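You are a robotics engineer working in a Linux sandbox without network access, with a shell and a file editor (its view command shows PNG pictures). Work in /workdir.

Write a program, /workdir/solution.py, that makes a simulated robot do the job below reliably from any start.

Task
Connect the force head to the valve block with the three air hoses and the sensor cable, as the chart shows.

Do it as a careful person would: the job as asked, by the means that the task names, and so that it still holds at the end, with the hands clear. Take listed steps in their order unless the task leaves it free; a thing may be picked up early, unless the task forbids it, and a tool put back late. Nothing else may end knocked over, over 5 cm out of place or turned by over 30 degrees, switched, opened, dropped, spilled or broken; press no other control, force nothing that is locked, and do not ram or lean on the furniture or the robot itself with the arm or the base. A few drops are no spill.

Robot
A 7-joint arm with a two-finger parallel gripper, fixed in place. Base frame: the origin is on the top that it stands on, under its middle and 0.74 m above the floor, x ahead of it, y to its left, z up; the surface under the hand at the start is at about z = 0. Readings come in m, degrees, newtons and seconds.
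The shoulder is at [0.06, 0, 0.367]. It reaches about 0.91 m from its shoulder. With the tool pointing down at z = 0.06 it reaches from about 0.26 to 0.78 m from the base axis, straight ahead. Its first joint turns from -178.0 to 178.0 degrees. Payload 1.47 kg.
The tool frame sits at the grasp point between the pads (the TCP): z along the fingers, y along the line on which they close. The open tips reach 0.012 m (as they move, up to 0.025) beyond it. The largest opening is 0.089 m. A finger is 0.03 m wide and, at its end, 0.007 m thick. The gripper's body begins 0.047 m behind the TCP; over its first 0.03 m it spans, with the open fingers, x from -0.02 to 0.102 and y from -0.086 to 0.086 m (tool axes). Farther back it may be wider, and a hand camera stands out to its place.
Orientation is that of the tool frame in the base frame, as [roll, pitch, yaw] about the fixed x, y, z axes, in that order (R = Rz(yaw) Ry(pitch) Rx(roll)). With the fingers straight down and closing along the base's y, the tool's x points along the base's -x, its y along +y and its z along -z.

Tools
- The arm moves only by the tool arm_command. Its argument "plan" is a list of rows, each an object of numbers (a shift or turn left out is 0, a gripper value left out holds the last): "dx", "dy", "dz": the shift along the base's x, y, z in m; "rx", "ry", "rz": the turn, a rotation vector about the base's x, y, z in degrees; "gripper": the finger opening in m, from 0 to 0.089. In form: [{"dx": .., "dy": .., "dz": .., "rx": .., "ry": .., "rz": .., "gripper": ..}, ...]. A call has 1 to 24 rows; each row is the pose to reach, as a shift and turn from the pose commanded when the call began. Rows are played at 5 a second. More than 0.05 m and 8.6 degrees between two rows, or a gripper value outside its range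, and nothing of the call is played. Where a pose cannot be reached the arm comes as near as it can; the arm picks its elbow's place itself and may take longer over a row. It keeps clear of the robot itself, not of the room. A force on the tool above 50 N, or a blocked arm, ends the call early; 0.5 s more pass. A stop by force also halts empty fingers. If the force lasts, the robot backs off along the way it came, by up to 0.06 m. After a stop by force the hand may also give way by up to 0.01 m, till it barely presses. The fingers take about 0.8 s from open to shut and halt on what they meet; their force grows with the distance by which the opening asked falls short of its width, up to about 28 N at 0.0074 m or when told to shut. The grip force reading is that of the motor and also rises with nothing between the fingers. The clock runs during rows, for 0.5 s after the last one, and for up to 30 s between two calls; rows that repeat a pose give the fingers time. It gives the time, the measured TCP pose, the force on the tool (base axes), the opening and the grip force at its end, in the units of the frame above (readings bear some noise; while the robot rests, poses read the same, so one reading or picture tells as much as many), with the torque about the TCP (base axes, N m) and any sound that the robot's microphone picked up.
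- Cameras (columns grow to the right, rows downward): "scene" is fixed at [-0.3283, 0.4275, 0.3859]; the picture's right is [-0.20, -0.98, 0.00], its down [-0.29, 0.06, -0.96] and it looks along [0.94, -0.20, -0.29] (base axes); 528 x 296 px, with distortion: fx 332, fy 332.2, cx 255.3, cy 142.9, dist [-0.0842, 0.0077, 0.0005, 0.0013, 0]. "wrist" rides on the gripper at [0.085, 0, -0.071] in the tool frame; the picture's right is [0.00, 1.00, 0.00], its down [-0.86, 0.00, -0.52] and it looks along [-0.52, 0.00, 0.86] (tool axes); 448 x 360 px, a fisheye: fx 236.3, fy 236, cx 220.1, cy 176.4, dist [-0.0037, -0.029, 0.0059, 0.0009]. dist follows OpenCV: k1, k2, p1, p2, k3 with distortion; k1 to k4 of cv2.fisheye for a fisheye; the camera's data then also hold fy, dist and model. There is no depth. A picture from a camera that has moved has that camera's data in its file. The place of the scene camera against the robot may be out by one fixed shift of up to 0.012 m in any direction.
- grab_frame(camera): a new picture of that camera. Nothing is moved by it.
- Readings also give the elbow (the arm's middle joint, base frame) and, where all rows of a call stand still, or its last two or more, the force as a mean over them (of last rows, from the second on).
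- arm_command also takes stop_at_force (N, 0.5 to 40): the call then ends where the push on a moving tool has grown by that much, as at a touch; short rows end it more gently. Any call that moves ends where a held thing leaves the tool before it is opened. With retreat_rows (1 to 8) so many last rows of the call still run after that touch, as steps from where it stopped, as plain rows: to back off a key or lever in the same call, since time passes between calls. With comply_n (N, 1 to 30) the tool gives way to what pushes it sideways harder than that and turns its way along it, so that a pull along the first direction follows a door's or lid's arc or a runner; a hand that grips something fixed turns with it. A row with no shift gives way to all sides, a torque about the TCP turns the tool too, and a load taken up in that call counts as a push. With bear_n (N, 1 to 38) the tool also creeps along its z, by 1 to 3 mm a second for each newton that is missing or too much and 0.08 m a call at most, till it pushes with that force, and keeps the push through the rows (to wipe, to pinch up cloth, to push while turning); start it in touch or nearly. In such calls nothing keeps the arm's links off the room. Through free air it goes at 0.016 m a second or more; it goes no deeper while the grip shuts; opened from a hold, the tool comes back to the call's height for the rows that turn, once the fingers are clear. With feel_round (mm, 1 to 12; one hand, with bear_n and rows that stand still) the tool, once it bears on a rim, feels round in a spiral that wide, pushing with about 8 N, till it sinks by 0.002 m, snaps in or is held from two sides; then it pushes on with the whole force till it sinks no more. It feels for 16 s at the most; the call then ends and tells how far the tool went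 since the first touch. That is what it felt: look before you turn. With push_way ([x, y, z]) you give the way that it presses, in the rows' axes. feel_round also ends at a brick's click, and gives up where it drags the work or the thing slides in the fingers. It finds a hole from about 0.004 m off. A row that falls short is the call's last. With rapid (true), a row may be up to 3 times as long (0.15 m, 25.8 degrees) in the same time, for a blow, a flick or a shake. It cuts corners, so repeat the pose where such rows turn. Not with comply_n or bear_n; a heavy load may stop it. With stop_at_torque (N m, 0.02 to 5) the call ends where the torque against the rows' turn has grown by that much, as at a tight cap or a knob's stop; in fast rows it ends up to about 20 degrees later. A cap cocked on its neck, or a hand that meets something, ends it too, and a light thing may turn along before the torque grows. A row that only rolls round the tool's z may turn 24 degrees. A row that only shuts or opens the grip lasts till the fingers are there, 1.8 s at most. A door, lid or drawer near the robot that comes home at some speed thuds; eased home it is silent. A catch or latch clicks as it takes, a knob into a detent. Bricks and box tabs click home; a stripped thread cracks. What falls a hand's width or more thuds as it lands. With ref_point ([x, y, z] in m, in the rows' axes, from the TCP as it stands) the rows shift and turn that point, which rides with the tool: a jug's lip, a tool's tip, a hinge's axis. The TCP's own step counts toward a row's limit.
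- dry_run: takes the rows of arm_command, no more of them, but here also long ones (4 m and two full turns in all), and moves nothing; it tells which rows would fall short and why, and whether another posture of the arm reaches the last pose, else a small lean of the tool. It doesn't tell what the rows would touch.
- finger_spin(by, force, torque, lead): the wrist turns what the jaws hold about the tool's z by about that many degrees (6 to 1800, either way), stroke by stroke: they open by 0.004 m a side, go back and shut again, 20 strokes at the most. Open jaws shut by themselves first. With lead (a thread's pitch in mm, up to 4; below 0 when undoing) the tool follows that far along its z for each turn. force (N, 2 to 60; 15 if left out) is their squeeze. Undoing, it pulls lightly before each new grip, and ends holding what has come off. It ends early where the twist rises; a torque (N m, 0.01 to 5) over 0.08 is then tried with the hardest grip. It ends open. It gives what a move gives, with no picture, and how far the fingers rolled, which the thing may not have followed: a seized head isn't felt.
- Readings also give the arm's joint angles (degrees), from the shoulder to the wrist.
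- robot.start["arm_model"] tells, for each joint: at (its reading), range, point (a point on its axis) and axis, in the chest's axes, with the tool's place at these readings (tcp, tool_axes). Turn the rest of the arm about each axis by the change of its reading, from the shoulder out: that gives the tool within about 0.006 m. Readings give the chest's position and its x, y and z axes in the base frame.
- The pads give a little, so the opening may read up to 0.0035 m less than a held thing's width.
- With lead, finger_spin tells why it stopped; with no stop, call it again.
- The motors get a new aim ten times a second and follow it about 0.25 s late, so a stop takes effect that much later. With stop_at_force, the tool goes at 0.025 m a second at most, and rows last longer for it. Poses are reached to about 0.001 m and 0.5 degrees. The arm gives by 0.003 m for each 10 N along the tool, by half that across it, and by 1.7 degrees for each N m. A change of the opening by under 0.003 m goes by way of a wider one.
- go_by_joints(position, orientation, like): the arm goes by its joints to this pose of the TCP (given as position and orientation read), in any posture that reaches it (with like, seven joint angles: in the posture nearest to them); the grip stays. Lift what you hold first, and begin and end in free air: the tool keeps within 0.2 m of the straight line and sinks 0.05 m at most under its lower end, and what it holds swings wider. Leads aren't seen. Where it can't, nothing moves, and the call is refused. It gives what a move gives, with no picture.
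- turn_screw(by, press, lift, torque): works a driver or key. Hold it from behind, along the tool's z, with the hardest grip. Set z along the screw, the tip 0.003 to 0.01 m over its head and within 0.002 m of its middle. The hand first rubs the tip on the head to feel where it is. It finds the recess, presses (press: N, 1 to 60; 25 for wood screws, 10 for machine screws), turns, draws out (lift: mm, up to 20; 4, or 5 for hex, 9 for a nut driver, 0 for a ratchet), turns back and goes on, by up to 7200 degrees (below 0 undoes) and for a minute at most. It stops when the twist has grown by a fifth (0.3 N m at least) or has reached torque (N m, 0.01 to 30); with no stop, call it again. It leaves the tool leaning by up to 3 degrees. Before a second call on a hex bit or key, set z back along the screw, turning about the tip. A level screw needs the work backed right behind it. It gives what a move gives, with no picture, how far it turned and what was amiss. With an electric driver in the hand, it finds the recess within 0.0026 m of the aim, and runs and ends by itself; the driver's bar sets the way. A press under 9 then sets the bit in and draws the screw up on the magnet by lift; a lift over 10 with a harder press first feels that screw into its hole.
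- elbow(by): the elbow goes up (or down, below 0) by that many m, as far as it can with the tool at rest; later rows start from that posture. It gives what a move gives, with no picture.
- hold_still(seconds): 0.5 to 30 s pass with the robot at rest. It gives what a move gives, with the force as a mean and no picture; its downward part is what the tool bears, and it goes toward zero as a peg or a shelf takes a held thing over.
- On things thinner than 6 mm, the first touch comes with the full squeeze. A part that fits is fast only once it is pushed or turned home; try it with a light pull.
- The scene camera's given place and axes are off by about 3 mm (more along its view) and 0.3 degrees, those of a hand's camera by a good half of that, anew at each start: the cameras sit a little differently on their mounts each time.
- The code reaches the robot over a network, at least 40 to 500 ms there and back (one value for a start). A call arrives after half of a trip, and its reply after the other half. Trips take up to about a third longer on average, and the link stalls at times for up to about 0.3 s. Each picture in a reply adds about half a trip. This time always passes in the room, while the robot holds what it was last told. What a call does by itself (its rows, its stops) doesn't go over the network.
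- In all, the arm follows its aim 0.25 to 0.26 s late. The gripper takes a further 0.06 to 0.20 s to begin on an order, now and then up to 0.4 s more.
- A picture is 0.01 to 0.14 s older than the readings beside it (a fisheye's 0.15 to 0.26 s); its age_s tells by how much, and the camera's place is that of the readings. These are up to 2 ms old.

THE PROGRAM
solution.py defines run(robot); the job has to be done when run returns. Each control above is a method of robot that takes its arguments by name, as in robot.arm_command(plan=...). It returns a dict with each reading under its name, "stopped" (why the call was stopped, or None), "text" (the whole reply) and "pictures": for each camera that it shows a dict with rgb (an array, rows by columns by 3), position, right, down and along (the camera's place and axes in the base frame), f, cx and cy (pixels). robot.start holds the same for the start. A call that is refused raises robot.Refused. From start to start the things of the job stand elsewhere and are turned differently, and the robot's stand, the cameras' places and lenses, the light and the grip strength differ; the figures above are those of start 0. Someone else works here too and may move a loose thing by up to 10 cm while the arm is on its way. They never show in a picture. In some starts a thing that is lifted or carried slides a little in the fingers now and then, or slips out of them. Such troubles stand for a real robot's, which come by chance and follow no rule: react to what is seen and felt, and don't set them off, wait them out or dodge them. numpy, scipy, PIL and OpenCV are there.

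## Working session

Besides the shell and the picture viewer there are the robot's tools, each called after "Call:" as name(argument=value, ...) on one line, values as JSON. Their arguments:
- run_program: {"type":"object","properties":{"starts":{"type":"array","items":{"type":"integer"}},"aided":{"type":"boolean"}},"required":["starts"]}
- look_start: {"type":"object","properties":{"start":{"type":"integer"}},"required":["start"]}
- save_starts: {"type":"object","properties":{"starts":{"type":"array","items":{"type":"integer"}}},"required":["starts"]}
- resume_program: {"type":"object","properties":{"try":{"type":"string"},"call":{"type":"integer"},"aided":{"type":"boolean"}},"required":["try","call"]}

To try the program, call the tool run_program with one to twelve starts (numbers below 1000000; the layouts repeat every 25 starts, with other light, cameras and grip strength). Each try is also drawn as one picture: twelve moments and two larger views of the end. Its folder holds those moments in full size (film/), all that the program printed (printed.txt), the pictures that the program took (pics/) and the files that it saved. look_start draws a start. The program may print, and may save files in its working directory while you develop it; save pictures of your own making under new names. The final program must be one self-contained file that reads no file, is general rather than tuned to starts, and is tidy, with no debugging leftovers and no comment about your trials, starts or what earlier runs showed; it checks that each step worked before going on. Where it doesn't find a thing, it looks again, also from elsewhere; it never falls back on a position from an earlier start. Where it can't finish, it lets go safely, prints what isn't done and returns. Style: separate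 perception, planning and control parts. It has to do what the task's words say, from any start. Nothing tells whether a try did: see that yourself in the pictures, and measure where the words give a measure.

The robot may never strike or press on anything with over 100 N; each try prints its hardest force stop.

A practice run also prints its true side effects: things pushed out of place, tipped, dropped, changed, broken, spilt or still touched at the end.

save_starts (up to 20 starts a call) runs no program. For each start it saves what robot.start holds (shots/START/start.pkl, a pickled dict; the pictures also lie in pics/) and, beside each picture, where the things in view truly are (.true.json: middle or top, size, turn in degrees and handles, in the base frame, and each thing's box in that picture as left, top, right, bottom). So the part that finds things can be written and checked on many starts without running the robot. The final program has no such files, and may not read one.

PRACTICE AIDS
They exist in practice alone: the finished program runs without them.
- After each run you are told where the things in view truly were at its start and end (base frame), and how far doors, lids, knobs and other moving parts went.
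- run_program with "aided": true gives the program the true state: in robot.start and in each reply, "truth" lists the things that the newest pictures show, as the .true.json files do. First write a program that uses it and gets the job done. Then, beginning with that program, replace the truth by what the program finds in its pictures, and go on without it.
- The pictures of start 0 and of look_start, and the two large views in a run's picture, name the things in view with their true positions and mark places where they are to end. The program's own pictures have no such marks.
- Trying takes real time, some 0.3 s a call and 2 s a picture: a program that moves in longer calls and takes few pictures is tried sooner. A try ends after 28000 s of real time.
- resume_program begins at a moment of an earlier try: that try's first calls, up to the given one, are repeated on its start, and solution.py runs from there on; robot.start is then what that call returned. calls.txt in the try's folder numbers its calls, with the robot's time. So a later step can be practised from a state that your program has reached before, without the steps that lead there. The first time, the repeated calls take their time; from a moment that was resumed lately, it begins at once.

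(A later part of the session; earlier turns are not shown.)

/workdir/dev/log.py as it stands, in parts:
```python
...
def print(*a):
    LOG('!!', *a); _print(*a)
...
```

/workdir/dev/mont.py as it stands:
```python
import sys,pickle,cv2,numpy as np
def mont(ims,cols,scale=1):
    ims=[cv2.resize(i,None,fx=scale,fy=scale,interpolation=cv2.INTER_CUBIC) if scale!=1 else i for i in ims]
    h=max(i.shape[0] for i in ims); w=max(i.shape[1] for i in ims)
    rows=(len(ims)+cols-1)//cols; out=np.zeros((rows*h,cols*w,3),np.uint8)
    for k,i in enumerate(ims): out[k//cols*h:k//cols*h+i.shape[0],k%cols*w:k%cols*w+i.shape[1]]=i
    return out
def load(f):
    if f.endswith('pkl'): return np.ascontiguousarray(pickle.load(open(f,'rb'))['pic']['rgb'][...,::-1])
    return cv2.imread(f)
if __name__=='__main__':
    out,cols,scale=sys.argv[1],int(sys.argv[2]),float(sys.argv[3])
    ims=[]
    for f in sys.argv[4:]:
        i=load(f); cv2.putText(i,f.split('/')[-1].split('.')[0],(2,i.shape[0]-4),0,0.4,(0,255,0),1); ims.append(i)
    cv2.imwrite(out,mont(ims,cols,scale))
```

Call:
run_program(starts=[0,9,15,8])

```text
start 0: the program ran to its end; ended at 557 s after 345 calls; force stops 0; side effects: none; picture: runs/011_start0/film.png
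truly, at the start (base frame, m): red air hose middle [0.57, 0.325, 0.004]; red coupling middle [0.828, 0.304, 0.007], turned 82.0 degrees; red coupling middle [0.313, 0.345, 0.007], turned 81.0 degrees; blue air hose middle [0.453, 0.208, 0.005]; blue coupling middle [0.705, 0.161, 0.007], turned 84.0 degrees; blue coupling middle [0.206, 0.279, 0.007], turned 75.0 degrees; yellow sensor cable middle [0.565, 0.246, 0.004]; yellow connector middle [0.823, 0.248, 0.007], turned 88.0 degrees; yellow connector middle [0.307, 0.239, 0.008], turned -176.0 degrees; black air hose middle [0.421, 0.212, 0.004]; black coupling middle [0.677, 0.227, 0.007], turned 84.0 degrees; black coupling middle [0.164, 0.195, 0.007], turned 84.0 degrees
truly, at the end (base frame, m): red air hose middle [0.476, 0.243, 0.034]; red coupling middle [0.589, 0.117, 0.055], turned 162.0 degrees; red coupling middle [0.361, 0.117, 0.055], turned 160.0 degrees; blue air hose middle [0.485, 0.214, 0.018]; blue coupling middle [0.319, 0.117, 0.055], turned -1.0 degrees; yellow sensor cable middle [0.472, 0.249, 0.028]; yellow connector middle [0.547, 0.118, 0.055], turned 49.0 degrees; yellow connector middle [0.403, 0.117, 0.055], turned -154.0 degrees; black air hose middle [0.446, 0.243, 0.018]; black coupling middle [0.691, 0.229, 0.008], turned -105.0 degrees; black coupling middle [0.277, 0.119, 0.055], turned -162.0 degrees
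the yellow lead's plug on the near block: another lead is in the way
the yellow lead's plug on the far block: another lead is in the way
the red lead's plug on the near block: another lead is in the way
the red lead's plug on the far block: another lead is in the way
the blue lead's plug on the near block: another lead is in the way
Stopped: the arm fell short of a pose
Not done: the black lead's plug on the far block; the blue lead's plug on the far block

start 9: the program ran to its end; ended at 479 s after 262 calls; force stops 0; side effects: none; picture: runs/011_start9/film.png
truly, at the start (base frame, m): red air hose middle [0.544, 0.314, 0.004]; red coupling middle [0.801, 0.295, 0.007], turned 82.0 degrees; red coupling middle [0.288, 0.346, 0.007], turned 76.0 degrees; blue air hose middle [0.474, 0.328, 0.005]; blue coupling middle [0.731, 0.339, 0.007], turned 81.0 degrees; blue coupling middle [0.216, 0.312, 0.007], turned 82.0 degrees; yellow sensor cable middle [0.577, 0.189, 0.003]; yellow connector middle [0.831, 0.233, 0.007], turned 98.0 degrees; yellow connector middle [0.323, 0.146, 0.007], turned 98.0 degrees; black air hose middle [0.419, 0.2, 0.004]; black coupling middle [0.677, 0.217, 0.007], turned 89.0 degrees; black coupling middle [0.162, 0.183, 0.007], turned 89.0 degrees
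truly, at the end (base frame, m): red air hose middle [0.478, 0.242, 0.029]; red coupling middle [0.361, 0.117, 0.055], turned 156.0 degrees; blue air hose middle [0.471, 0.275, 0.021]; blue coupling middle [0.713, 0.334, 0.008], turned 99.0 degrees; blue coupling middle [0.319, 0.117, 0.055], turned 0.0 degrees; yellow sensor cable middle [0.474, 0.25, 0.031]; black air hose middle [0.418, 0.2, 0.004]; black coupling middle [0.161, 0.182, 0.007], turned 83.0 degrees; insulating tape middle [-0.025, -0.18, 0.01], turned -180.0 degrees
the yellow lead's plug on the near block: another lead is in the way
the red lead's plug on the far block: the fingers came down on something
the black lead's plug on the near block: the arm fell short of a pose
Stopped: the arm fell short of a pose
Not done: the black lead's plug on the near block; the black lead's plug on the far block; the blue lead's plug on the far block

start 15: the program ran to its end; ended at 654 s after 370 calls; force stops 1, the hardest at 50 N; side effects: al red hose a on the floor; al red hose b on the floor; picture: runs/011_start15/film.png
truly, at the start (base frame, m): red air hose middle [0.404, 0.309, 0.004]; red coupling middle [0.654, 0.37, 0.007], turned 102.0 degrees; red coupling middle [0.153, 0.248, 0.007], turned 101.0 degrees; blue air hose middle [0.556, 0.263, 0.007]; blue coupling middle [0.806, 0.311, 0.007], turned 79.0 degrees; blue coupling middle [0.32, 0.162, 0.008], turned -151.0 degrees; yellow sensor cable middle [0.58, 0.265, 0.003]; yellow connector middle [0.836, 0.251, 0.007], turned 87.0 degrees; yellow connector middle [0.325, 0.248, 0.007], turned 103.0 degrees; black air hose middle [0.567, 0.219, 0.004]; black coupling middle [0.825, 0.223, 0.007], turned 88.0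 degrees; black coupling middle [0.31, 0.23, 0.007], turned 80.0 degrees
truly, at the end (base frame, m): blue air hose middle [0.459, 0.297, 0.02]; blue coupling middle [0.691, 0.387, 0.008], turned 101.0 degrees; blue coupling middle [0.319, 0.117, 0.055], turned -1.0 degrees; yellow sensor cable middle [0.475, 0.249, 0.03]; yellow connector middle [0.547, 0.117, 0.055], turned -180.0 degrees; yellow connector middle [0.403, 0.118, 0.055], turned 180.0 degrees; black air hose middle [0.438, 0.247, 0.019]; black coupling middle [0.683, 0.24, 0.008], turned 78.0 degrees; black coupling middle [0.277, 0.117, 0.055], turned 0.0 degrees
the yellow lead's plug on the near block: another lead is in the way
the yellow lead's plug on the far block: another lead is in the way
the red lead's plug on the near block: another lead is in the way
the red lead's plug on the near block: the lead was not found
the red lead's plug on the near block: the lead was not found
the red lead's plug on the near block: the lead was not found
the red lead's plug on the near block: the lead was not found
the red lead's plug on the far block: the lead was not found
the red lead's plug on the far block: the lead was not found
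the red lead's plug on the far block: the lead was not found
the red lead's plug on the far block: the lead was not found
the red lead's plug on the far block: the lead was not found
the red lead's plug on the far block: the lead was not found
the red lead's plug on the far block: the lead was not found
the blue lead's plug on the near block: another lead is in the way
the black lead's plug on the near block: another lead is in the way
the black lead's plug on the near block: the fingers came down on something
Stopped: the arm fell short of a pose
Not done: the red lead's plug on the near block; the red lead's plug on the far block; the black lead's plug on the far block; the blue lead's plug on the far block

start 8: the program ran to its end; ended at 949 s after 588 calls; force stops 0; side effects: none; picture: runs/011_start8/film.png
truly, at the start (base frame, m): red air hose middle [0.365, 0.435, 0.004]; red coupling middle [0.571, 0.59, 0.007], turned 123.0 degrees; red coupling middle [0.159, 0.28, 0.007], turned 123.0 degrees; blue air hose middle [0.399, 0.383, 0.004]; blue coupling middle [0.613, 0.527, 0.008], turned 42.0 degrees; blue coupling middle [0.187, 0.236, 0.007], turned 115.0 degrees; yellow sensor cable middle [0.415, 0.263, 0.003]; yellow connector middle [0.552, 0.481, 0.013], turned 106.0 degrees; yellow connector middle [0.28, 0.043, 0.007], turned 146.0 degrees; black air hose middle [0.45, 0.296, 0.005]; black coupling middle [0.635, 0.476, 0.007], turned 124.0 degrees; black coupling middle [0.267, 0.115, 0.007], turned 140.0 degrees
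truly, at the end (base frame, m): red air hose middle [0.382, 0.299, 0.028]; red coupling middle [0.546, 0.287, 0.055], turned -123.0 degrees; red coupling middle [0.385, 0.126, 0.055], turned 137.0 degrees; blue air hose middle [0.409, 0.293, 0.043]; blue coupling middle [0.605, 0.346, 0.055], turned -102.0 degrees; blue coupling middle [0.355, 0.097, 0.055], turned 175.0 degrees; yellow sensor cable middle [0.393, 0.307, 0.026]; yellow connector middle [0.516, 0.257, 0.055], turned 45.0 degrees; yellow connector middle [0.414, 0.156, 0.055], turned 46.0 degrees; black air hose middle [0.345, 0.353, 0.017]; black coupling middle [0.575, 0.317, 0.055], turned 141.0 degrees; black coupling middle [0.109, 0.272, 0.009], turned -68.0 degrees
the yellow lead's plug on the near block: another lead is in the way
the yellow lead's plug on the near block: the fingers came down on something
the black lead's plug on the near block: the fingers came down on something
the black lead's plug on the near block: it does not lie where it was seen
the black lead's plug on the near block: the fingers came down on something
the black lead's plug on the near block: the fingers came down on something
the black lead's plug on the near block: the fingers came down on something
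the black lead's plug on the near block: it does not lie where it was seen
Not done: the black lead's plug on the near block
```

```bash
cd /workdir && cat runs/011_start0/log.txt; tail -n 12 runs/011_start0/replies.txt | cut -c1-600
```

```text
t51 v13 plan yellow -1 G(P(0.4123 0.2414 0.025 h-180.2) st0.133 f-180) P(0.4543 0.2801 0.025 h-180.1)
t55 v14 seen G(P(0.4124 0.2415 0.025 h-182.4) st0.133 f-182) None 0.0000
t57 v15 seen G(P(0.4124 0.2417 0.025 h-182.4) st0.133 f-182) None 0.0000
t61 v15 down [0.41 0.24 0.0254] [0.30 0.30 0.60]
t64 v15 grip [0.41 0.24 0.0254] 0.0045
t76 v16 plan yellow -1 G(P(0.3557 0.2746 0.025 h-175.4) st0.033 f-175) None
t80 v17 seen G(P(0.3556 0.2748 0.025 h-175.5) st0.033 f-176) Plug([0.35 0.27 0.0075] h-175.5 s0.56) 0.0001
t82 v18 seen G(P(0.3554 0.2749 0.025 h-175.0) st0.033 f-175) Plug([0.35 0.27 0.0075] h-175.0 s0.60) 0.0937
t82 v18 !! the yellow lead's plug on the near block: another lead is in the way
t89 v19 plan yellow -1 G(P(0.3987 0.2795 0.025 h-176.0) st0.077 f-176) P(0.4568 0.2765 0.025 h-165.1)
t93 v20 seen G(P(0.3988 0.2800 0.025 h-177.5) st0.077 f-178) None 0.0000
t95 v21 seen G(P(0.3988 0.2798 0.025 h-176.5) st0.077 f-177) None 0.0000
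t100 v21 down [0.40 0.28 0.0254] [-0.10 0.0000 0.30]
t102 v21 grip [0.40 0.28 0.0261] 0.0040
t114 v22 plan yellow -1 G(P(0.4152 0.2658 0.025 h-165.3) st0.033 f-165) None
t118 v23 seen G(P(0.4149 0.2664 0.025 h-164.9) st0.033 f-165) Plug([0.41 0.26 0.0075] h-164.9 s0.57) 0.0005
t120 v24 seen G(P(0.4146 0.2659 0.025 h-165.0) st0.033 f-165) Plug([0.41 0.26 0.0075] h-165.0 s0.61) 0.0811
t125 v24 down [0.41 0.27 0.0252] [0.60 0.60 0.90]
t127 v24 grip [0.41 0.27 0.0253] 0.0148
t132 v25 held [-0.31 -1.25 -0.15] 0.67 0.94 0.55 0.0148
t138 v25 pushed 0.0159 snap [-0.0005 -0.0102 0.0006] [0.0000 8.51 -0.84] stopped in row 3: it sank and bears again, or is held from two sides; the commanded pose is now the measured one
t142 v25 tug [-0.70 -0.30 0.60]
t148 v26 plan yellow 1 G(P(0.7252 0.2605 0.025 h-6.9) st0.125 f-7) P(0.5854 0.2888 0.025 h-15.0)
t152 v27 seen G(P(0.7252 0.2602 0.025 h-7.7) st0.125 f-8) None 0.0000
t154 v28 seen G(P(0.7251 0.2595 0.025 h-9.2) st0.125 f-9) None 0.0000
t160 v28 down [0.73 0.26 0.0252] [-0.20 0.80 0.90]
t162 v28 grip [0.73 0.26 0.0263] 0.0046
t175 v29 plan yellow 1 G(P(0.6755 0.2651 0.025 h-29.6) st0.033 f-30) None
t179 v30 seen G(P(0.6758 0.2649 0.025 h-31.1) st0.033 f-31) Plug([0.68 0.26 0.0075] h-31.1 s0.58) 0.0000
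t181 v31 seen G(P(0.6762 0.2645 0.025 h-31.8) st0.033 f-32) Plug([0.68 0.26 0.0075] h-31.8 s0.62) 0.0643
t181 v31 !! the yellow lead's plug on the far block: another lead is in the way
t187 v32 plan yellow 1 G(P(0.6385 0.2887 0.025 h-34.5) st0.077 f-34) P(0.5918 0.2914 0.025 h-15.0)
t190 v33 seen G(P(0.6380 0.2880 0.025 h-30.7) st0.077 f-31) None 0.0000
t192 v34 seen G(P(0.6380 0.2880 0.025 h-30.7) st0.077 f-31) None 0.0000
t197 v34 down [0.64 0.29 0.0251] [-1.00 -0.10 0.50]
t200 v34 grip [0.64 0.29 0.0253] 0.0041
t213 v35 plan yellow 1 G(P(0.6325 0.2747 0.025 h-39.6) st0.033 f-40) None
t216 v36 seen G(P(0.6328 0.2744 0.025 h-39.6) st0.033 f-40) Plug([0.64 0.27 0.0075] h-39.6 s0.57) 0.0000
t219 v37 seen G(P(0.6331 0.2744 0.025 h-39.5) st0.033 f-40) Plug([0.64 0.27 0.0075] h-39.5 s0.63) 0.0401
t223 v37 down [0.63 0.27 0.0251] [-0.20 0.20 1.00]
t226 v37 grip [0.63 0.27 0.0261] 0.0145
t230 v38 held [-0.58 -3.29 -0.97] -0.45 0.60 0.53 0.0145
t237 v38 pushed 0.0160 snap [-0.0003 -0.0113 0.0014] [0.0200 11.23 -0.74] stopped in row 3: it sank and bears again, or is held from two sides; the commanded pose is now the measured one
t241 v38 tug [-0.10 -1.10 0.0000]
t247 v39 plan red -1 G(P(0.3204 0.3439 0.025 h-186.1) st0.033 f-186) None
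t251 v40 seen G(P(0.3201 0.3443 0.025 h-186.1) st0.033 f-186) Plug([0.31 0.35 0.0075] h173.9 s0.54) 0.0000
t253 v41 seen G(P(0.3202 0.3449 0.025 h-185.7) st0.033 f-186) Plug([0.31 0.35 0.0075] h174.3 s0.56) 0.11
t253 v41 !! the red lead's plug on the near block: another lead is in the way
t260 v42 plan red -1 G(P(0.3640 0.3392 0.025 h-183.8) st0.077 f-184) P(0.3568 0.3066 0.025 h-165.1)
t265 v43 seen G(P(0.3640 0.3395 0.025 h-182.3) st0.077 f-182) None 0.0000
t267 v44 seen G(P(0.3640 0.3397 0.025 h-183.8) st0.077 f-184) None 0.0001
t271 v44 down [0.36 0.34 0.0254] [0.60 -0.30 0.50]
t274 v44 grip [0.36 0.34 0.0254] 0.0052
t286 v45 plan red -1 G(P(0.3145 0.2964 0.025 h-167.4) st0.033 f-167) None
t290 v46 seen G(P(0.3145 0.2969 0.025 h-167.4) st0.033 f-167) Plug([0.31 0.30 0.0075] h-167.4 s0.60) 0.0191
t292 v47 seen G(P(0.3137 0.2969 0.025 h-167.1) st0.033 f-167) Plug([0.31 0.30 0.0075] h-167.1 s0.59) 0.12
t296 v47 down [0.31 0.30 0.0252] [0.50 -0.80 0.20]
t298 v47 grip [0.31 0.30 0.0260] 0.0149
t304 v48 held [-1.42 -0.95 -2.51] -2.78 -0.40 0.51 0.0149
t311 v48 pushed 0.0155 snap [-0.0001 -0.0155 -0.0017] [-0.0100 9.64 -0.34] stopped in row 3: it sank and bears again, or is held from two sides; the commanded pose is now the measured one
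t315 v48 tug [0.20 -0.50 0.30]
t321 v49 plan red 1 G(P(0.6949 0.3235 0.025 h1.3) st0.085 f1) P(0.6241 0.2934 0.025 h-15.0)
t325 v50 seen G(P(0.6950 0.3225 0.025 h1.3) st0.085 f1) None 0.0001
t327 v51 seen G(P(0.6950 0.3225 0.025 h1.3) st0.085 f1) None 0.0005
t331 v51 down [0.69 0.32 0.0253] [-0.10 -0.40 1.10]
t334 v51 grip [0.69 0.32 0.0263] 0.0057
t346 v52 plan red 1 G(P(0.6792 0.2810 0.025 h-30.7) st0.033 f-31) None
t349 v53 seen G(P(0.6793 0.2802 0.025 h-31.1) st0.033 f-31) Plug([0.69 0.28 0.0075] h-31.1 s0.59) 0.0104
t352 v54 seen G(P(0.6802 0.2800 0.025 h-31.5) st0.033 f-31) Plug([0.69 0.28 0.0075] h-31.5 s0.66) 0.0830
t352 v54 !! the red lead's plug on the far block: another lead is in the way
t358 v55 plan red 1 G(P(0.6416 0.3045 0.025 h-27.9) st0.077 f-28) P(0.6162 0.3469 0.025 h-30.0)
t361 v56 seen G(P(0.6407 0.3027 0.025 h-25.6) st0.077 f-26) None 0.0140
t363 v57 seen G(P(0.6411 0.3035 0.025 h-27.1) st0.077 f-27) None 0.0242
t368 v57 down [0.64 0.30 0.0255] [-0.30 -0.90 0.70]
t370 v57 grip [0.64 0.30 0.0260] 0.0055
t382 v58 plan red 1 G(P(0.6602 0.3350 0.025 h-23.1) st0.033 f-23) None
t385 v59 seen G(P(0.6605 0.3345 0.025 h-24.4) st0.033 f-24) Plug([0.67 0.33 0.0075] h-24.4 s0.60) 0.0000
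t387 v60 seen G(P(0.6611 0.3342 0.025 h-24.3) st0.033 f-24) Plug([0.67 0.33 0.0075] h-24.3 s0.64) 0.0896
t392 v60 down [0.66 0.33 0.0252] [0.60 0.40 -0.30]
t394 v60 grip [0.66 0.33 0.0261] 0.0151
t399 v61 held [-0.94 -2.29 -1.79] -2.26 -0.13 0.49 0.0149
t406 v61 pushed 0.0149 snap [0.0007 -0.0157 -0.0003] [-0.0900 9.83 -0.60] stopped in row 3: it sank and bears again, or is held from two sides; the commanded pose is now the measured one
t411 v61 tug [-0.20 -0.60 0.30]
t416 v62 plan blue -1 G(P(0.2113 0.2765 0.025 h-195.2) st0.033 f-195) None
t422 v63 seen G(P(0.2122 0.2767 0.025 h-196.3) st0.033 f-196) Plug([0.21 0.28 0.0075] h163.7 s0.64) 0.0000
t424 v64 seen G(P(0.2115 0.2772 0.025 h-195.9) st0.033 f-196) Plug([0.20 0.28 0.0075] h164.1 s0.69) 0.0720
t424 v64 !! the blue lead's plug on the near block: another lead is in the way
t432 v65 plan blue -1 G(P(0.2539 0.2636 0.025 h-195.6) st0.077 f-196) P(0.2568 0.2467 0.025 h-165.1)
t437 v66 seen G(P(0.2541 0.2643 0.025 h-193.4) st0.077 f-193) None 0.0000
t439 v67 seen G(P(0.2541 0.2645 0.025 h-194.9) st0.077 f-195) None 0.0129
t443 v67 down [0.26 0.27 0.0252] [1.00 0.0000 -0.30]
t446 v67 grip [0.25 0.26 0.0254] 0.0052
t458 v68 plan blue -1 G(P(0.2080 0.2395 0.025 h-177.5) st0.033 f-178) None
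t463 v69 seen G(P(0.2083 0.2397 0.025 h-178.3) st0.033 f-178) Plug([0.20 0.24 0.0075] h-178.3 s0.66) 0.0001
t466 v70 seen G(P(0.2079 0.2397 0.025 h-177.7) st0.033 f-178) Plug([0.20 0.24 0.0075] h-177.7 s0.71) 0.0779
t471 v70 down [0.21 0.24 0.0253] [0.40 0.10 0.10]
t473 v70 grip [0.21 0.24 0.0257] 0.0147
t478 v71 held [-1.02 -0.34 -2.00] -2.52 0.30 0.60 0.0147
t485 v71 pushed 0.0153 snap [0.0001 -0.0108 0.0016] [-1.19 10.36 -0.71] stopped in row 3: it sank and bears again, or is held from two sides; the commanded pose is now the measured one
t488 v71 tug [-0.40 0.0000 -0.10]
t494 v72 plan black -1 G(P(0.2164 0.1916 0.025 h-178.5) st0.077 f-179) P(0.2568 0.2467 0.025 h-165.1)
t499 v73 seen G(P(0.2164 0.1926 0.025 h-178.5) st0.077 f-179) None 0.0000
t502 v74 seen G(P(0.2164 0.1926 0.025 h-178.5) st0.077 f-179) None 0.0000
t506 v74 down [0.22 0.19 0.0253] [0.70 -0.50 0.30]
t508 v74 grip [0.22 0.19 0.0263] 0.0055
t521 v75 plan black -1 G(P(0.2138 0.2356 0.025 h-166.8) st0.033 f-167) None
t524 v76 seen G(P(0.2134 0.2353 0.025 h-168.5) st0.033 f-168) Plug([0.21 0.23 0.0075] h-168.5 s0.79) 0.0000
t527 v77 seen G(P(0.2129 0.2351 0.025 h-167.8) st0.033 f-168) Plug([0.21 0.23 0.0075] h-167.8 s0.81) 0.0000
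t531 v77 down [0.21 0.24 0.0254] [-0.10 -0.30 0.30]
t534 v77 grip [0.21 0.24 0.0261] 0.0148
t539 v78 held [-0.46 1.38 5.06] 8.62 -0.0798 0.74 0.0148
t551 v78 pushed 0.0098 None [-0.0005 -0.0131 0.0050] [-0.30 8.86 0.10] stopped in row 3: the arm was blocked (arm near the robot's body); the commanded pose is now the measured one
t554 v78 tug [-1.50 0.0000 2.10]
t557 v78 !! Stopped: the arm fell short of a pose
t557 v78 !! Not done: the black lead's plug on the far block; the blue lead's plug on the far block
orientation: [178.6, -7.4, 90.9]
wrist_force: [0.1, 0.2, -0.3]
torque: [-0.02, -0.03, 0.03]
width: 0.024
finger_force: 0.0
joint angles: [-32.9, 7.9, 44.9, 173.6, -35.0, -2.5, -44.1]
elbow: [0.1449, -0.0098, 0.649]
out of reach, approached as far as the arm can: row 1 (row 1: the arm would meet the robot's body; short by 0.018 m and 0.0 degrees)
joints allow a turn about the tool's z of: [0.0, -160.0]
chest position: [-0.0, -0.0001, 0.3668]
chest axes: [[1.0, 0.0, 0.0], [0.0, 1.0, 0.0], [0.0, 0.0, 1.0]]
stops so far: 1
```

```bash
cd /workdir && head -50 runs/011_start15/log.txt | cut -c1-170; grep -n -i "stopped\|stops so far" runs/011_start15/replies.txt | cut -c1-200 | sort -k2 | awk '{$1="";print}' | sort | uniq -c | sort -rn | head
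```

```text
t45 v10 plan yellow -1 G(P(0.3744 0.2605 0.025 h-165.4) st0.077 f-165) P(0.3768 0.3517 0.025 h-165.0)
t49 v11 seen G(P(0.3743 0.2614 0.025 h-169.2) st0.077 f-169) None 0.0000
t51 v12 seen G(P(0.3743 0.2614 0.025 h-168.4) st0.077 f-168) None 0.0022
t56 v12 down [0.37 0.26 0.0255] [0.40 -0.60 0.10]
t59 v12 grip [0.37 0.26 0.0253] 0.0042
t72 v13 plan yellow -1 G(P(0.3198 0.3427 0.025 h-167.3) st0.033 f-167) None
t76 v14 seen G(P(0.3199 0.3431 0.025 h-165.2) st0.033 f-165) Plug([0.31 0.34 0.0075] h-165.2 s0.54) 0.0295
t78 v15 seen G(P(0.3190 0.3427 0.025 h-165.3) st0.033 f-165) Plug([0.31 0.34 0.0075] h-165.3 s0.59) 0.13
t78 v15 !! the yellow lead's plug on the near block: another lead is in the way
t86 v16 plan yellow -1 G(P(0.3621 0.3547 0.025 h-167.1) st0.077 f-167) P(0.4168 0.3667 0.025 h-165.0)
t90 v17 seen G(P(0.3621 0.3544 0.025 h-168.6) st0.077 f-169) None 0.0043
t92 v18 seen G(P(0.3621 0.3545 0.025 h-170.1) st0.077 f-170) None 0.0088
t97 v18 down [0.36 0.35 0.0254] [0.10 -0.20 0.60]
t99 v18 grip [0.36 0.36 0.0255] 0.0045
t112 v19 plan yellow -1 G(P(0.3505 0.3654 0.025 h-170.0) st0.033 f-170) None
t116 v20 seen G(P(0.3499 0.3659 0.025 h-168.5) st0.033 f-169) Plug([0.34 0.36 0.0075] h-168.5 s0.55) 0.0027
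t119 v21 seen G(P(0.3494 0.3654 0.025 h-167.5) st0.033 f-167) Plug([0.34 0.36 0.0075] h-167.5 s0.61) 0.0998
t124 v21 down [0.35 0.37 0.0251] [0.60 0.90 0.30]
t126 v21 grip [0.35 0.37 0.0258] 0.0148
t132 v22 held [-0.40 -0.97 0.12] 1.36 0.11 0.54 0.0148
t138 v22 pushed 0.0154 snap [-0.0002 -0.0126 0.0003] [-0.34 8.09 -0.94] stopped in row 3: it sank and bears again, or is held from two sides; the commanded pose is now th
t144 v22 tug [-1.20 1.70 2.50]
t150 v23 plan yellow 1 G(P(0.7213 0.2635 0.025 h-12.3) st0.125 f-12) P(0.6093 0.3153 0.025 h-45.0)
t154 v24 seen G(P(0.7213 0.2638 0.025 h-13.1) st0.125 f-13) None 0.0000
t156 v25 seen G(P(0.7213 0.2638 0.025 h-13.1) st0.125 f-13) None 0.0034
t161 v25 down [0.72 0.26 0.0252] [-0.10 0.20 -0.30]
t164 v25 grip [0.72 0.26 0.0252] 0.0043
t176 v26 plan yellow 1 G(P(0.7023 0.2495 0.025 h-40.3) st0.033 f-40) None
t180 v27 seen G(P(0.7018 0.2494 0.025 h-41.2) st0.033 f-41) Plug([0.71 0.24 0.0075] h-41.2 s0.53) 0.0000
t183 v28 seen G(P(0.7025 0.2488 0.025 h-41.6) st0.033 f-42) Plug([0.71 0.24 0.0075] h-41.6 s0.60) 0.0792
t183 v28 !! the yellow lead's plug on the far block: another lead is in the way
t189 v29 plan yellow 1 G(P(0.6687 0.2773 0.025 h-38.0) st0.077 f-38) P(0.6362 0.3022 0.025 h-30.0)
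t193 v30 seen G(P(0.6681 0.2765 0.025 h-37.2) st0.077 f-37) None 0.0000
t196 v31 seen G(P(0.6684 0.2768 0.025 h-36.5) st0.077 f-36) None 0.0069
t202 v31 down [0.67 0.28 0.0252] [0.30 -0.30 0.40]
t205 v31 grip [0.67 0.28 0.0250] 0.0042
t218 v32 plan yellow 1 G(P(0.6835 0.2790 0.025 h-41.8) st0.033 f-42) None
t221 v33 seen G(P(0.6833 0.2791 0.025 h-43.3) st0.033 f-43) Plug([0.69 0.27 0.0075] h-43.3 s0.54) 0.0000
t224 v34 seen G(P(0.6837 0.2788 0.025 h-43.4) st0.033 f-43) Plug([0.69 0.27 0.0075] h-43.4 s0.60) 0.0506
t229 v34 down [0.68 0.28 0.0251] [0.0000 0.70 0.80]
t231 v34 grip [0.68 0.28 0.0252] 0.0148
t236 v35 held [-0.0268 -2.16 -0.52] 0.15 0.97 0.53 0.0148
t244 v35 pushed 0.0156 snap [0.0015 -0.0145 0.0005] [0.78 8.56 -0.26] stopped in row 3: it sank and bears again, or is held from two sides; the commanded pose is now the 
t250 v35 tug [0.90 1.30 0.70]
t256 v36 plan red -1 G(P(0.2041 0.2585 0.025 h-163.8) st0.077 f-164) P(0.2568 0.2617 0.025 h-165.0)
t260 v37 seen G(P(0.2039 0.2591 0.025 h-163.3) st0.077 f-163) None 0.0000
t263 v38 seen G(P(0.2039 0.2591 0.025 h-164.1) st0.077 f-164) None 0.0465
t268 v38 down [0.20 0.26 0.0254] [0.30 0.0000 1.50]
t270 v38 grip [0.20 0.26 0.0253] 0.0050
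t283 v39 plan red -1 G(P(0.2144 0.2527 0.025 h-167.6) st0.033 f-168) None
      7  in row 5: the force on the tool changed by as much as was asked; the commanded pose now lies on the row's line, as far along as the tool got
      6  in row 6: the force on the tool changed by as much as was asked; the commanded pose now lies on the row's line, as far along as the tool got
      5  so far: 1, the hardest at 50 N
      3  in row 3: it sank and bears again, or is held from two sides; the commanded pose is now the measured one
      1  in row 4: the force on the tool changed by as much as was asked; the commanded pose now lies on the row's line, as far along as the tool got
      1  in row 3: the force on the tool passed its limit at 50 N (the readings are from after the stop); the commanded pose is now the measured one
```

```bash
cd /workdir && python - <<'E'
import pickle,glob
for f in sorted(glob.glob('runs/011_start0/v*.pkl'))[8:]:
    d=pickle.load(open(f,'rb')); t=d['tool']
    if int(f[-7:-4]) in (13,16,25,26,38,48,61,62,63,64,66,69,70,71,72,73,74,75,76,77,78): print(f[-7:-4],t['position'].round(3),round(t['heading']),d['q'])
E
grep -n "out of reach\|blocked" runs/011_start*/replies.txt | cut -c1-260; python dev/mont.py tmp/m.png 4 1 runs/011_start0/pics/0{18,41,54,78}_wrist.png runs/011_start15/pics/0{39,40,41,42}_wrist.png; sed -n 50,70p runs/011_start15/log.txt | cut -c1-170
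```

```text
013 [0.474 0.256 0.3  ] -90 [14.7, 4.9, 17.5, 115.8, -1.7, 59.6, -57.0]
016 [0.473 0.255 0.302] -90 [12.8, 4.4, 19.3, 116.4, -1.7, 59.2, -57.1]
025 [0.401 0.16  0.072] -90 [0.8, 19.2, 20.0, 146.7, -23.0, 16.4, -47.7]
026 [0.475 0.256 0.301] -90 [-14.2, 7.0, 47.4, 115.6, -5.9, 59.7, -53.8]
038 [0.547 0.159 0.073] -90 [-11.0, 37.8, 28.7, 116.9, -32.2, 32.9, -50.0]
048 [0.36  0.159 0.074] -90 [-23.9, 20.1, 42.2, 152.1, -47.0, 17.9, -27.9]
061 [0.588 0.16  0.074] -90 [-121.3, -52.4, 132.8, 104.6, 51.9, 47.7, -105.7]
062 [0.474 0.257 0.3  ] -90 [-74.6, -23.2, 98.5, 114.5, 25.5, 64.3, -77.3]
063 [0.209 0.277 0.149] -195 [-79.5, 10.1, 138.2, 160.2, -14.5, 28.2, 86.7]
064 [0.213 0.275 0.076] -196 [-83.2, -12.3, 151.0, 158.6, 30.3, 12.2, 54.6]
066 [0.254 0.264 0.149] -196 [-71.5, 9.6, 122.0, 157.4, -16.3, 28.8, 80.7]
069 [0.207 0.24  0.151] -177 [0.9, -29.3, 66.8, 163.6, 46.4, 38.9, 22.8]
070 [0.208 0.24  0.076] -178 [21.6, 8.1, 29.4, 165.1, -25.4, 8.8, 73.9]
071 [0.318 0.16  0.071] -90 [9.1, 11.2, 17.3, 161.0, -21.8, 9.2, -42.5]
072 [0.473 0.255 0.299] -90 [-13.8, 6.6, 47.0, 116.1, -5.7, 59.6, -53.9]
073 [0.217 0.193 0.15 ] -179 [9.5, -30.6, 53.0, 170.5, 42.1, 37.0, 20.9]
074 [0.216 0.194 0.075] -178 [32.0, 3.3, 15.4, 172.0, -12.4, 5.0, 58.2]
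075 [0.473 0.255 0.3  ] -90 [14.4, 4.5, 17.8, 116.4, -1.7, 59.0, -56.8]
076 [0.214 0.238 0.15 ] -167 [23.3, -17.0, 38.8, 165.5, 21.6, 29.9, 28.9]
077 [0.213 0.237 0.074] -168 [19.9, 9.0, 29.3, 164.6, -29.2, 8.9, 66.4]
078 [0.275 0.16  0.075] -90 [10.8, 5.8, 20.3, 168.0, -20.5, 6.9, -38.5]
runs/011_start0/replies.txt:3551:out of reach, approached as far as the arm can: row 3 (row 3: the arm would meet the robot's body; short by 0.0 m and 0.0 degrees)
runs/011_start0/replies.txt:3557:stopped in row 3: the arm was blocked (arm near the robot's body); the commanded pose is now the measured one
runs/011_start0/replies.txt:3627:out of reach, approached as far as the arm can: row 1 (row 1: the arm would meet the robot's body; short by 0.018 m and 0.0 degrees)
runs/011_start15/replies.txt:3635:out of reach, approached as far as the arm can: row 3 (row 3: the arm would meet the robot's body; short by 0.017 m and 0.0 degrees)
runs/011_start9/replies.txt:2749:out of reach, approached as far as the arm can: row 3 (row 3: the arm would meet the robot's body; short by 0.005 m and 0.0 degrees)
runs/011_start9/replies.txt:2791:out of reach, approached as far as the arm can: row 3 (row 3: the arm would meet the robot's body; short by 0.013 m and 0.0 degrees)
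t283 v39 plan red -1 G(P(0.2144 0.2527 0.025 h-167.6) st0.033 f-168) None
t287 v40 seen G(P(0.2142 0.2525 0.025 h-167.3) st0.033 f-167) Plug([0.21 0.25 0.0075] h-167.3 s0.54) 0.0168
t290 v41 seen G(P(0.2129 0.2525 0.025 h-166.5) st0.033 f-167) Plug([0.21 0.25 0.0075] h-166.5 s0.57) 0.12
t290 v41 !! the red lead's plug on the near block: another lead is in the way
t298 v42 plan red -1 G(P(0.2572 0.2632 0.025 h-163.6) st0.077 f-164) P(0.2568 0.3067 0.025 h-165.0)
t302 v43 seen G(P(0.2571 0.2633 0.025 h-163.6) st0.077 f-164) None 0.0263
t304 v44 seen G(P(0.2571 0.2636 0.025 h-162.1) st0.077 f-162) None 0.0052
t309 v44 down [0.26 0.26 0.0252] [0.0000 0.10 0.20]
t311 v44 grip [0.26 0.26 0.0251] 0.0051
t332 v47 !! the red lead's plug on the near block: the lead was not found
t344 v50 !! the red lead's plug on the near block: the lead was not found
t355 v53 !! the red lead's plug on the near block: the lead was not found
t366 v56 !! the red lead's plug on the near block: the lead was not found
t378 v59 !! the red lead's plug on the far block: the lead was not found
t389 v62 !! the red lead's plug on the far block: the lead was not found
t400 v65 !! the red lead's plug on the far block: the lead was not found
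t412 v68 !! the red lead's plug on the far block: the lead was not found
t423 v71 !! the red lead's plug on the far block: the lead was not found
t434 v74 !! the red lead's plug on the far block: the lead was not found
t446 v77 !! the red lead's plug on the far block: the lead was not found
t449 v78 plan blue -1 G(P(0.3203 0.1745 0.025 h-125.1) st0.085 f-125) P(0.2793 0.2613 0.025 h-150.0)[ WARN:0@0.026] global loadsave.cpp:275 findDecoder imread_('runs/011_start0/pics/054_wrist.png'): can't open/read file: check file path/integrity
Traceback (most recent call last):
  File "/workdir/dev/mont.py", line 15, in <module>
    i=load(f); cv2.putText(i,f.split('/')[-1].split('.')[0],(2,i.shape[0]-4),0,0.4,(0,255,0),1); ims.append(i)
                                                               ^^^^^^^
AttributeError: 'NoneType' object has no attribute 'shape'
```

View /workdir/tmp/m.png

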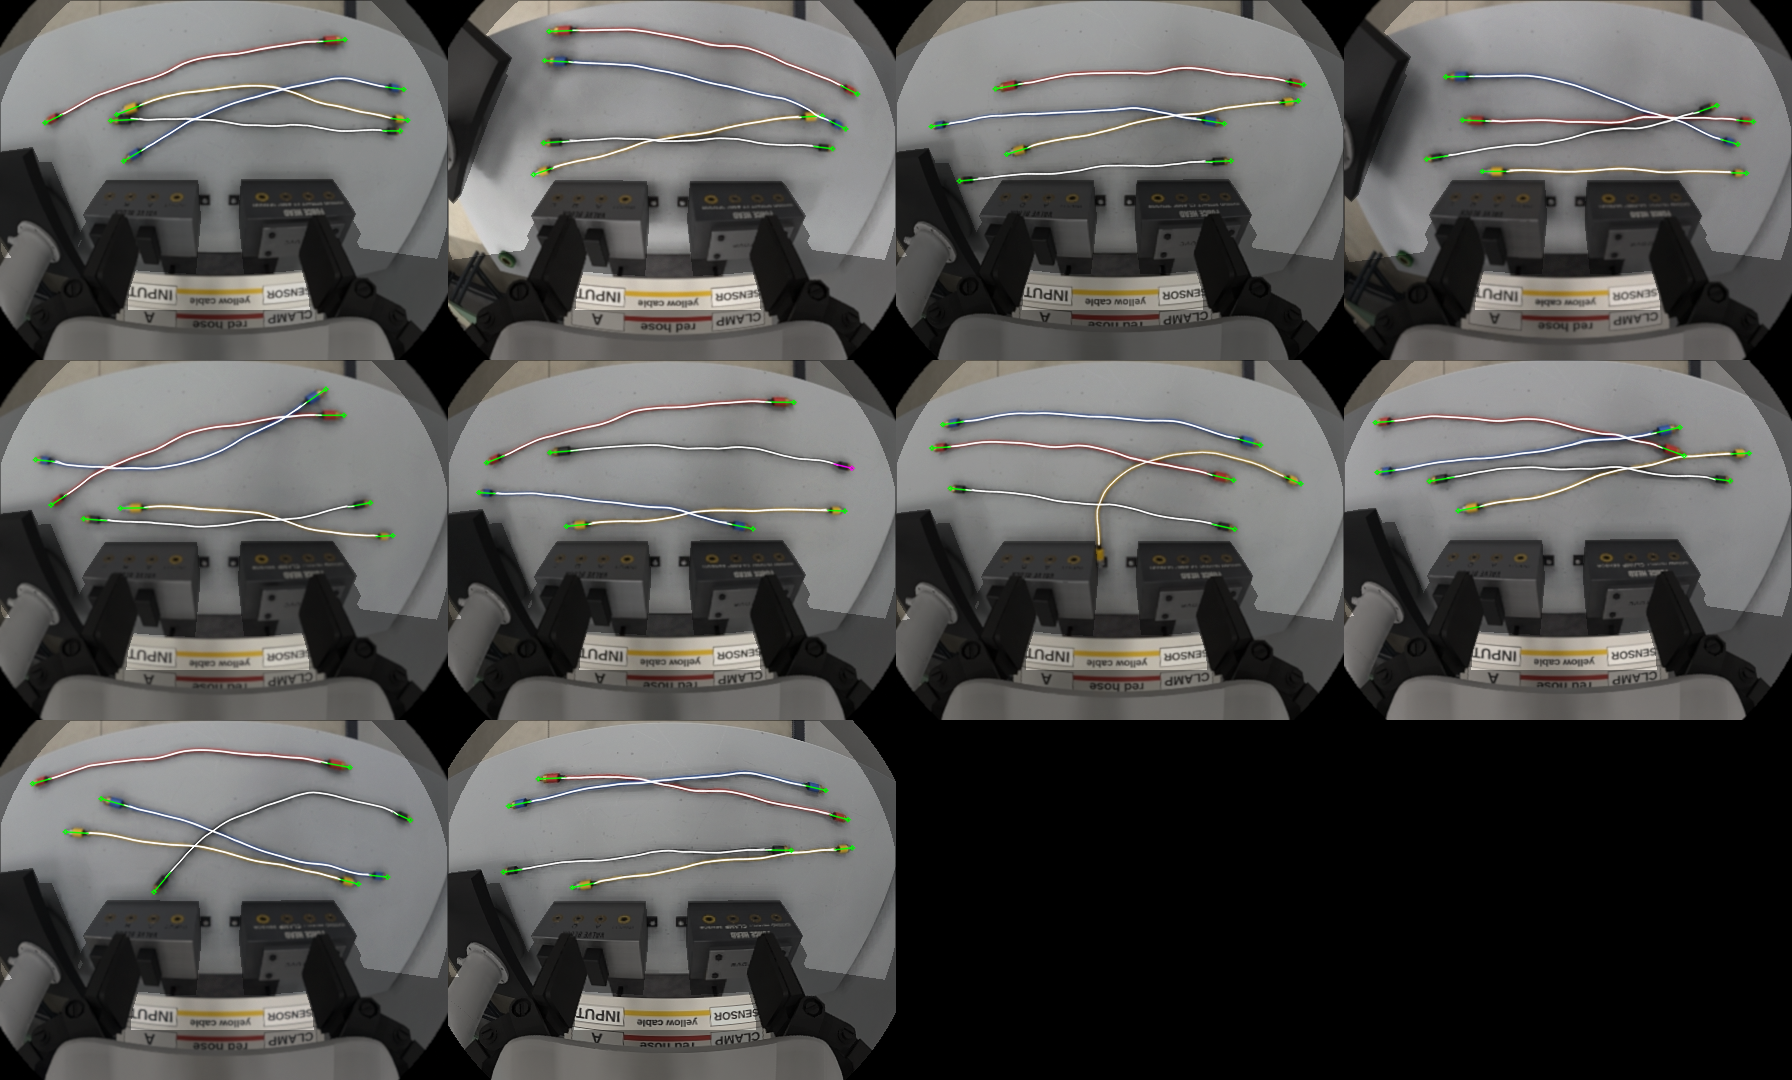

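View /workdir/runs/011_start0/film.png

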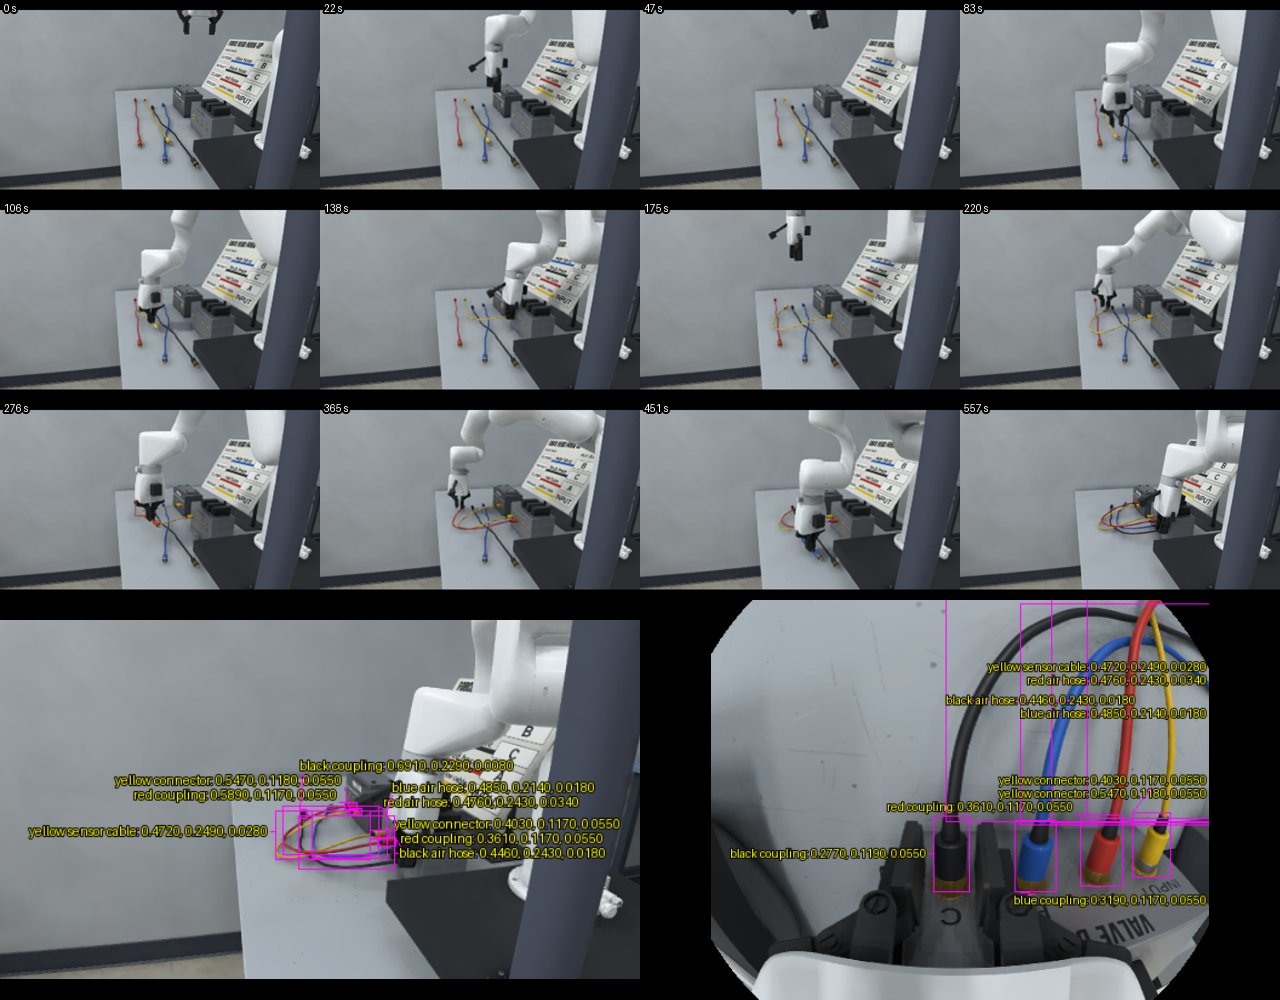

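```bash
cd /workdir && ls runs/011_start0/pics | wc -l; ls runs/011_start0/pics | tail -5; for s in 0:3500,3660 9:2700,2800 15:3600,3645; do echo == $s; sed -n "${s#*:}p" runs/011_start${s%%:*}/replies.txt | grep -E "^---|^position|^orient|^joint an|out of reach|stopped" | cut -c1-150; done; sed -n '/passed its limit/,+12p' runs/011_start15/replies.txt | head -14 | cut -c1-150; grep -B25 "passed its limit" runs/011_start15/replies.txt | grep -E "^---|^position|time" 
```

```text
160
371_wrist.png
373_wrist.json
373_wrist.png
382_wrist.json
382_wrist.png
== 0:3500,3660
position: [0.2753, 0.1602, 0.0752]
orientation: [179.8, 0.4, 89.9]
joint angles: [10.8, 5.8, 20.3, 168.0, -20.5, 6.9, -38.5]
--- P(0.2765 0.1479 0.071 h-90.0) None {}
position: [0.2754, 0.1477, 0.0714]
orientation: [180.0, -4.1, 89.9]
joint angles: [-5.0, 7.2, 32.0, 171.3, -11.5, 0.8, -51.6]
--- P(0.2765 0.1369 0.071 h-90.0) None {'stop_at_force': 3}
position: [0.2764, 0.1383, 0.0711]
orientation: [180.0, -4.1, 89.8]
joint angles: [-8.2, 7.0, 33.2, 172.0, -11.8, 0.5, -53.3]
stopped in row 4: the force on the tool changed by as much as was asked; the commanded pose now lies on the row's line, as far along as the tool got
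--- P(0.2765 0.1383 0.071 h-90.0) None {'bear_n': 25, 'feel_round': 6, 'push_way': [-0.0012764683861807532, -0.9999991853138976, 0.0]}
position: [0.276, 0.1252, 0.076]
orientation: [178.7, -7.1, 90.9]
joint angles: [-33.8, 7.8, 46.0, 173.5, -35.2, -2.0, -43.8]
out of reach, approached as far as the arm can: row 3 (row 3: the arm would meet the robot's body; short by 0.0 m and 0.0 degrees)
stopped in row 3: the arm was blocked (arm near the robot's body); the commanded pose is now the measured one
--- P(0.2760 0.1262 0.076 h-89.3) None {}
position: [0.2761, 0.1253, 0.0759]
orientation: [178.7, -6.9, 90.8]
joint angles: [-33.2, 7.7, 45.7, 173.4, -34.9, -1.8, -43.6]
--- P(0.2760 0.1272 0.076 h-89.3) None {}
position: [0.2761, 0.1254, 0.0758]
orientation: [178.8, -6.6, 90.7]
joint angles: [-32.4, 7.6, 45.3, 173.3, -34.6, -1.5, -43.4]
--- P(0.2760 0.1252 0.076 h-89.3) None {}
position: [0.276, 0.1253, 0.0759]
orientation: [178.7, -6.9, 90.9]
joint angles: [-32.7, 7.7, 45.4, 173.4, -34.8, -1.9, -43.7]
--- P(0.2760 0.1252 0.076 h-89.3) 0.025 {}
position: [0.2759, 0.1252, 0.0758]
orientation: [178.6, -7.4, 90.9]
joint angles: [-32.9, 7.9, 44.9, 173.6, -35.0, -2.5, -44.1]
--- P(0.2760 0.1252 0.160 h-89.3) None {}
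position: [0.276, 0.1252, 0.0759]
orientation: [178.6, -7.4, 90.9]
joint angles: [-32.9, 7.9, 44.9, 173.6, -35.0, -2.5, -44.1]
out of reach, approached as far as the arm can: row 1 (row 1: the arm would meet the robot's body; short by 0.018 m and 0.0 degrees)
== 9:2700,2800
position: [0.2179, 0.1861, 0.0253]
orientation: [-180.0, 0.0, 5.2]
joint angles: [-97.5, -24.0, 166.4, 157.3, 96.9, 5.5, -32.2]
stopped in row 5: the force on the tool changed by as much as was asked; the commanded pose now lies on the row's line, as far along as the tool got
--- P(0.2170 0.1859 0.026 h-174.5) None {}
position: [0.2179, 0.1862, 0.0253]
orientation: [-180.0, 0.0, 5.2]
joint angles: [-97.5, -24.0, 166.4, 157.3, 96.9, 5.5, -32.2]
--- P(0.2170 0.1859 0.026 h-174.5) 0.0 {}
position: [0.2179, 0.186, 0.0261]
orientation: [-180.0, 0.0, 5.2]
joint angles: [-97.6, -23.7, 166.4, 157.5, 96.2, 5.5, -31.5]
--- P(0.2390 0.2270 0.110 h-164.9) None {}
position: [0.2166, 0.1851, 0.0698]
orientation: [-180.0, 0.0, 5.2]
joint angles: [-75.5, -8.2, 140.2, 169.5, 51.5, 6.7, 8.5]
out of reach, approached as far as the arm can: row 3 (row 3: the arm would meet the robot's body; short by 0.005 m and 0.0 degrees)
--- P(0.2390 0.2270 0.029 h-164.9) None {'stop_at_force': 4}
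position: [0.2167, 0.1857, 0.025]
orientation: [-180.0, 0.0, 5.2]
joint angles: [-79.4, -26.9, 150.1, 158.0, 97.5, 13.1, -29.5]
stopped in row 12: the force on the tool changed by as much as was asked; the commanded pose now lies on the row's line, as far along as the tool got
--- P(0.2390 0.2270 0.025 h-164.9) 0.025 {}
position: [0.2167, 0.1857, 0.0251]
orientation: [-180.0, 0.0, 5.2]
joint angles: [-79.4, -26.9, 150.1, 158.0, 97.5, 13.1, -29.5]
--- P(0.2390 0.2270 0.160 h-164.9) None {}
position: [0.2164, 0.1874, 0.0686]
orientation: [-180.0, 0.0, 5.2]
joint angles: [-65.2, -11.3, 132.5, 167.7, 61.4, 9.5, 1.5]
out of reach, approached as far as the arm can: row 3 (row 3: the arm would meet the robot's body; short by 0.013 m and 0.0 degrees)
== 15:3600,3645
joint angles: [-29.8, 8.9, 40.3, 171.5, -44.9, 0.2, -35.0]
--- P(0.2770 0.1227 0.073 h-90.0) 0.025 {}
position: [0.2794, 0.1226, 0.0733]
orientation: [179.6, -5.4, 90.0]
joint angles: [-31.0, 9.1, 41.7, 171.0, -44.5, 1.2, -35.3]
--- P(0.2770 0.1227 0.160 h-90.0) None {}
position: [0.2762, 0.1222, 0.1081]
orientation: [179.4, -5.8, 90.0]
joint angles: [-88.6, 59.1, 87.6, 168.3, -84.7, 53.5, -12.6]
out of reach, approached as far as the arm can: row 3 (row 3: the arm would meet the robot's body; short by 0.017 m and 0.0 degrees)
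stopped in row 3: the force on the tool passed its limit at 50 N (the readings are from after the stop); the commanded pose is now the measured one
--- P(0.2770 0.1237 0.073 h-90.0) None {}
time_s: 648.2
position: [0.277, 0.1227, 0.0731]
orientation: [179.6, -5.6, 90.0]
wrist_force: [3.2, 0.3, -4.7]
mean force: [-3.02, -3.18, 16.48]
torque: [0.08, -0.02, 0.05]
width: 0.0147
finger_force: 23.7
joint angles: [-30.2, 8.9, 40.9, 171.4, -44.7, 0.6, -35.0]
elbow: [0.149, -0.0133, 0.6504]
joints allow a turn about the tool's z of: [50.0, -160.0]
--- P(0.2769 0.1378 0.072 h-90.5) None {'bear_n': 25, 'feel_round': 6, 'push_way': [0.00017444193420599143, -0.9999999847850056, 0.0]}
time_s: 646.8
position: [0.277, 0.1227, 0.073]
```

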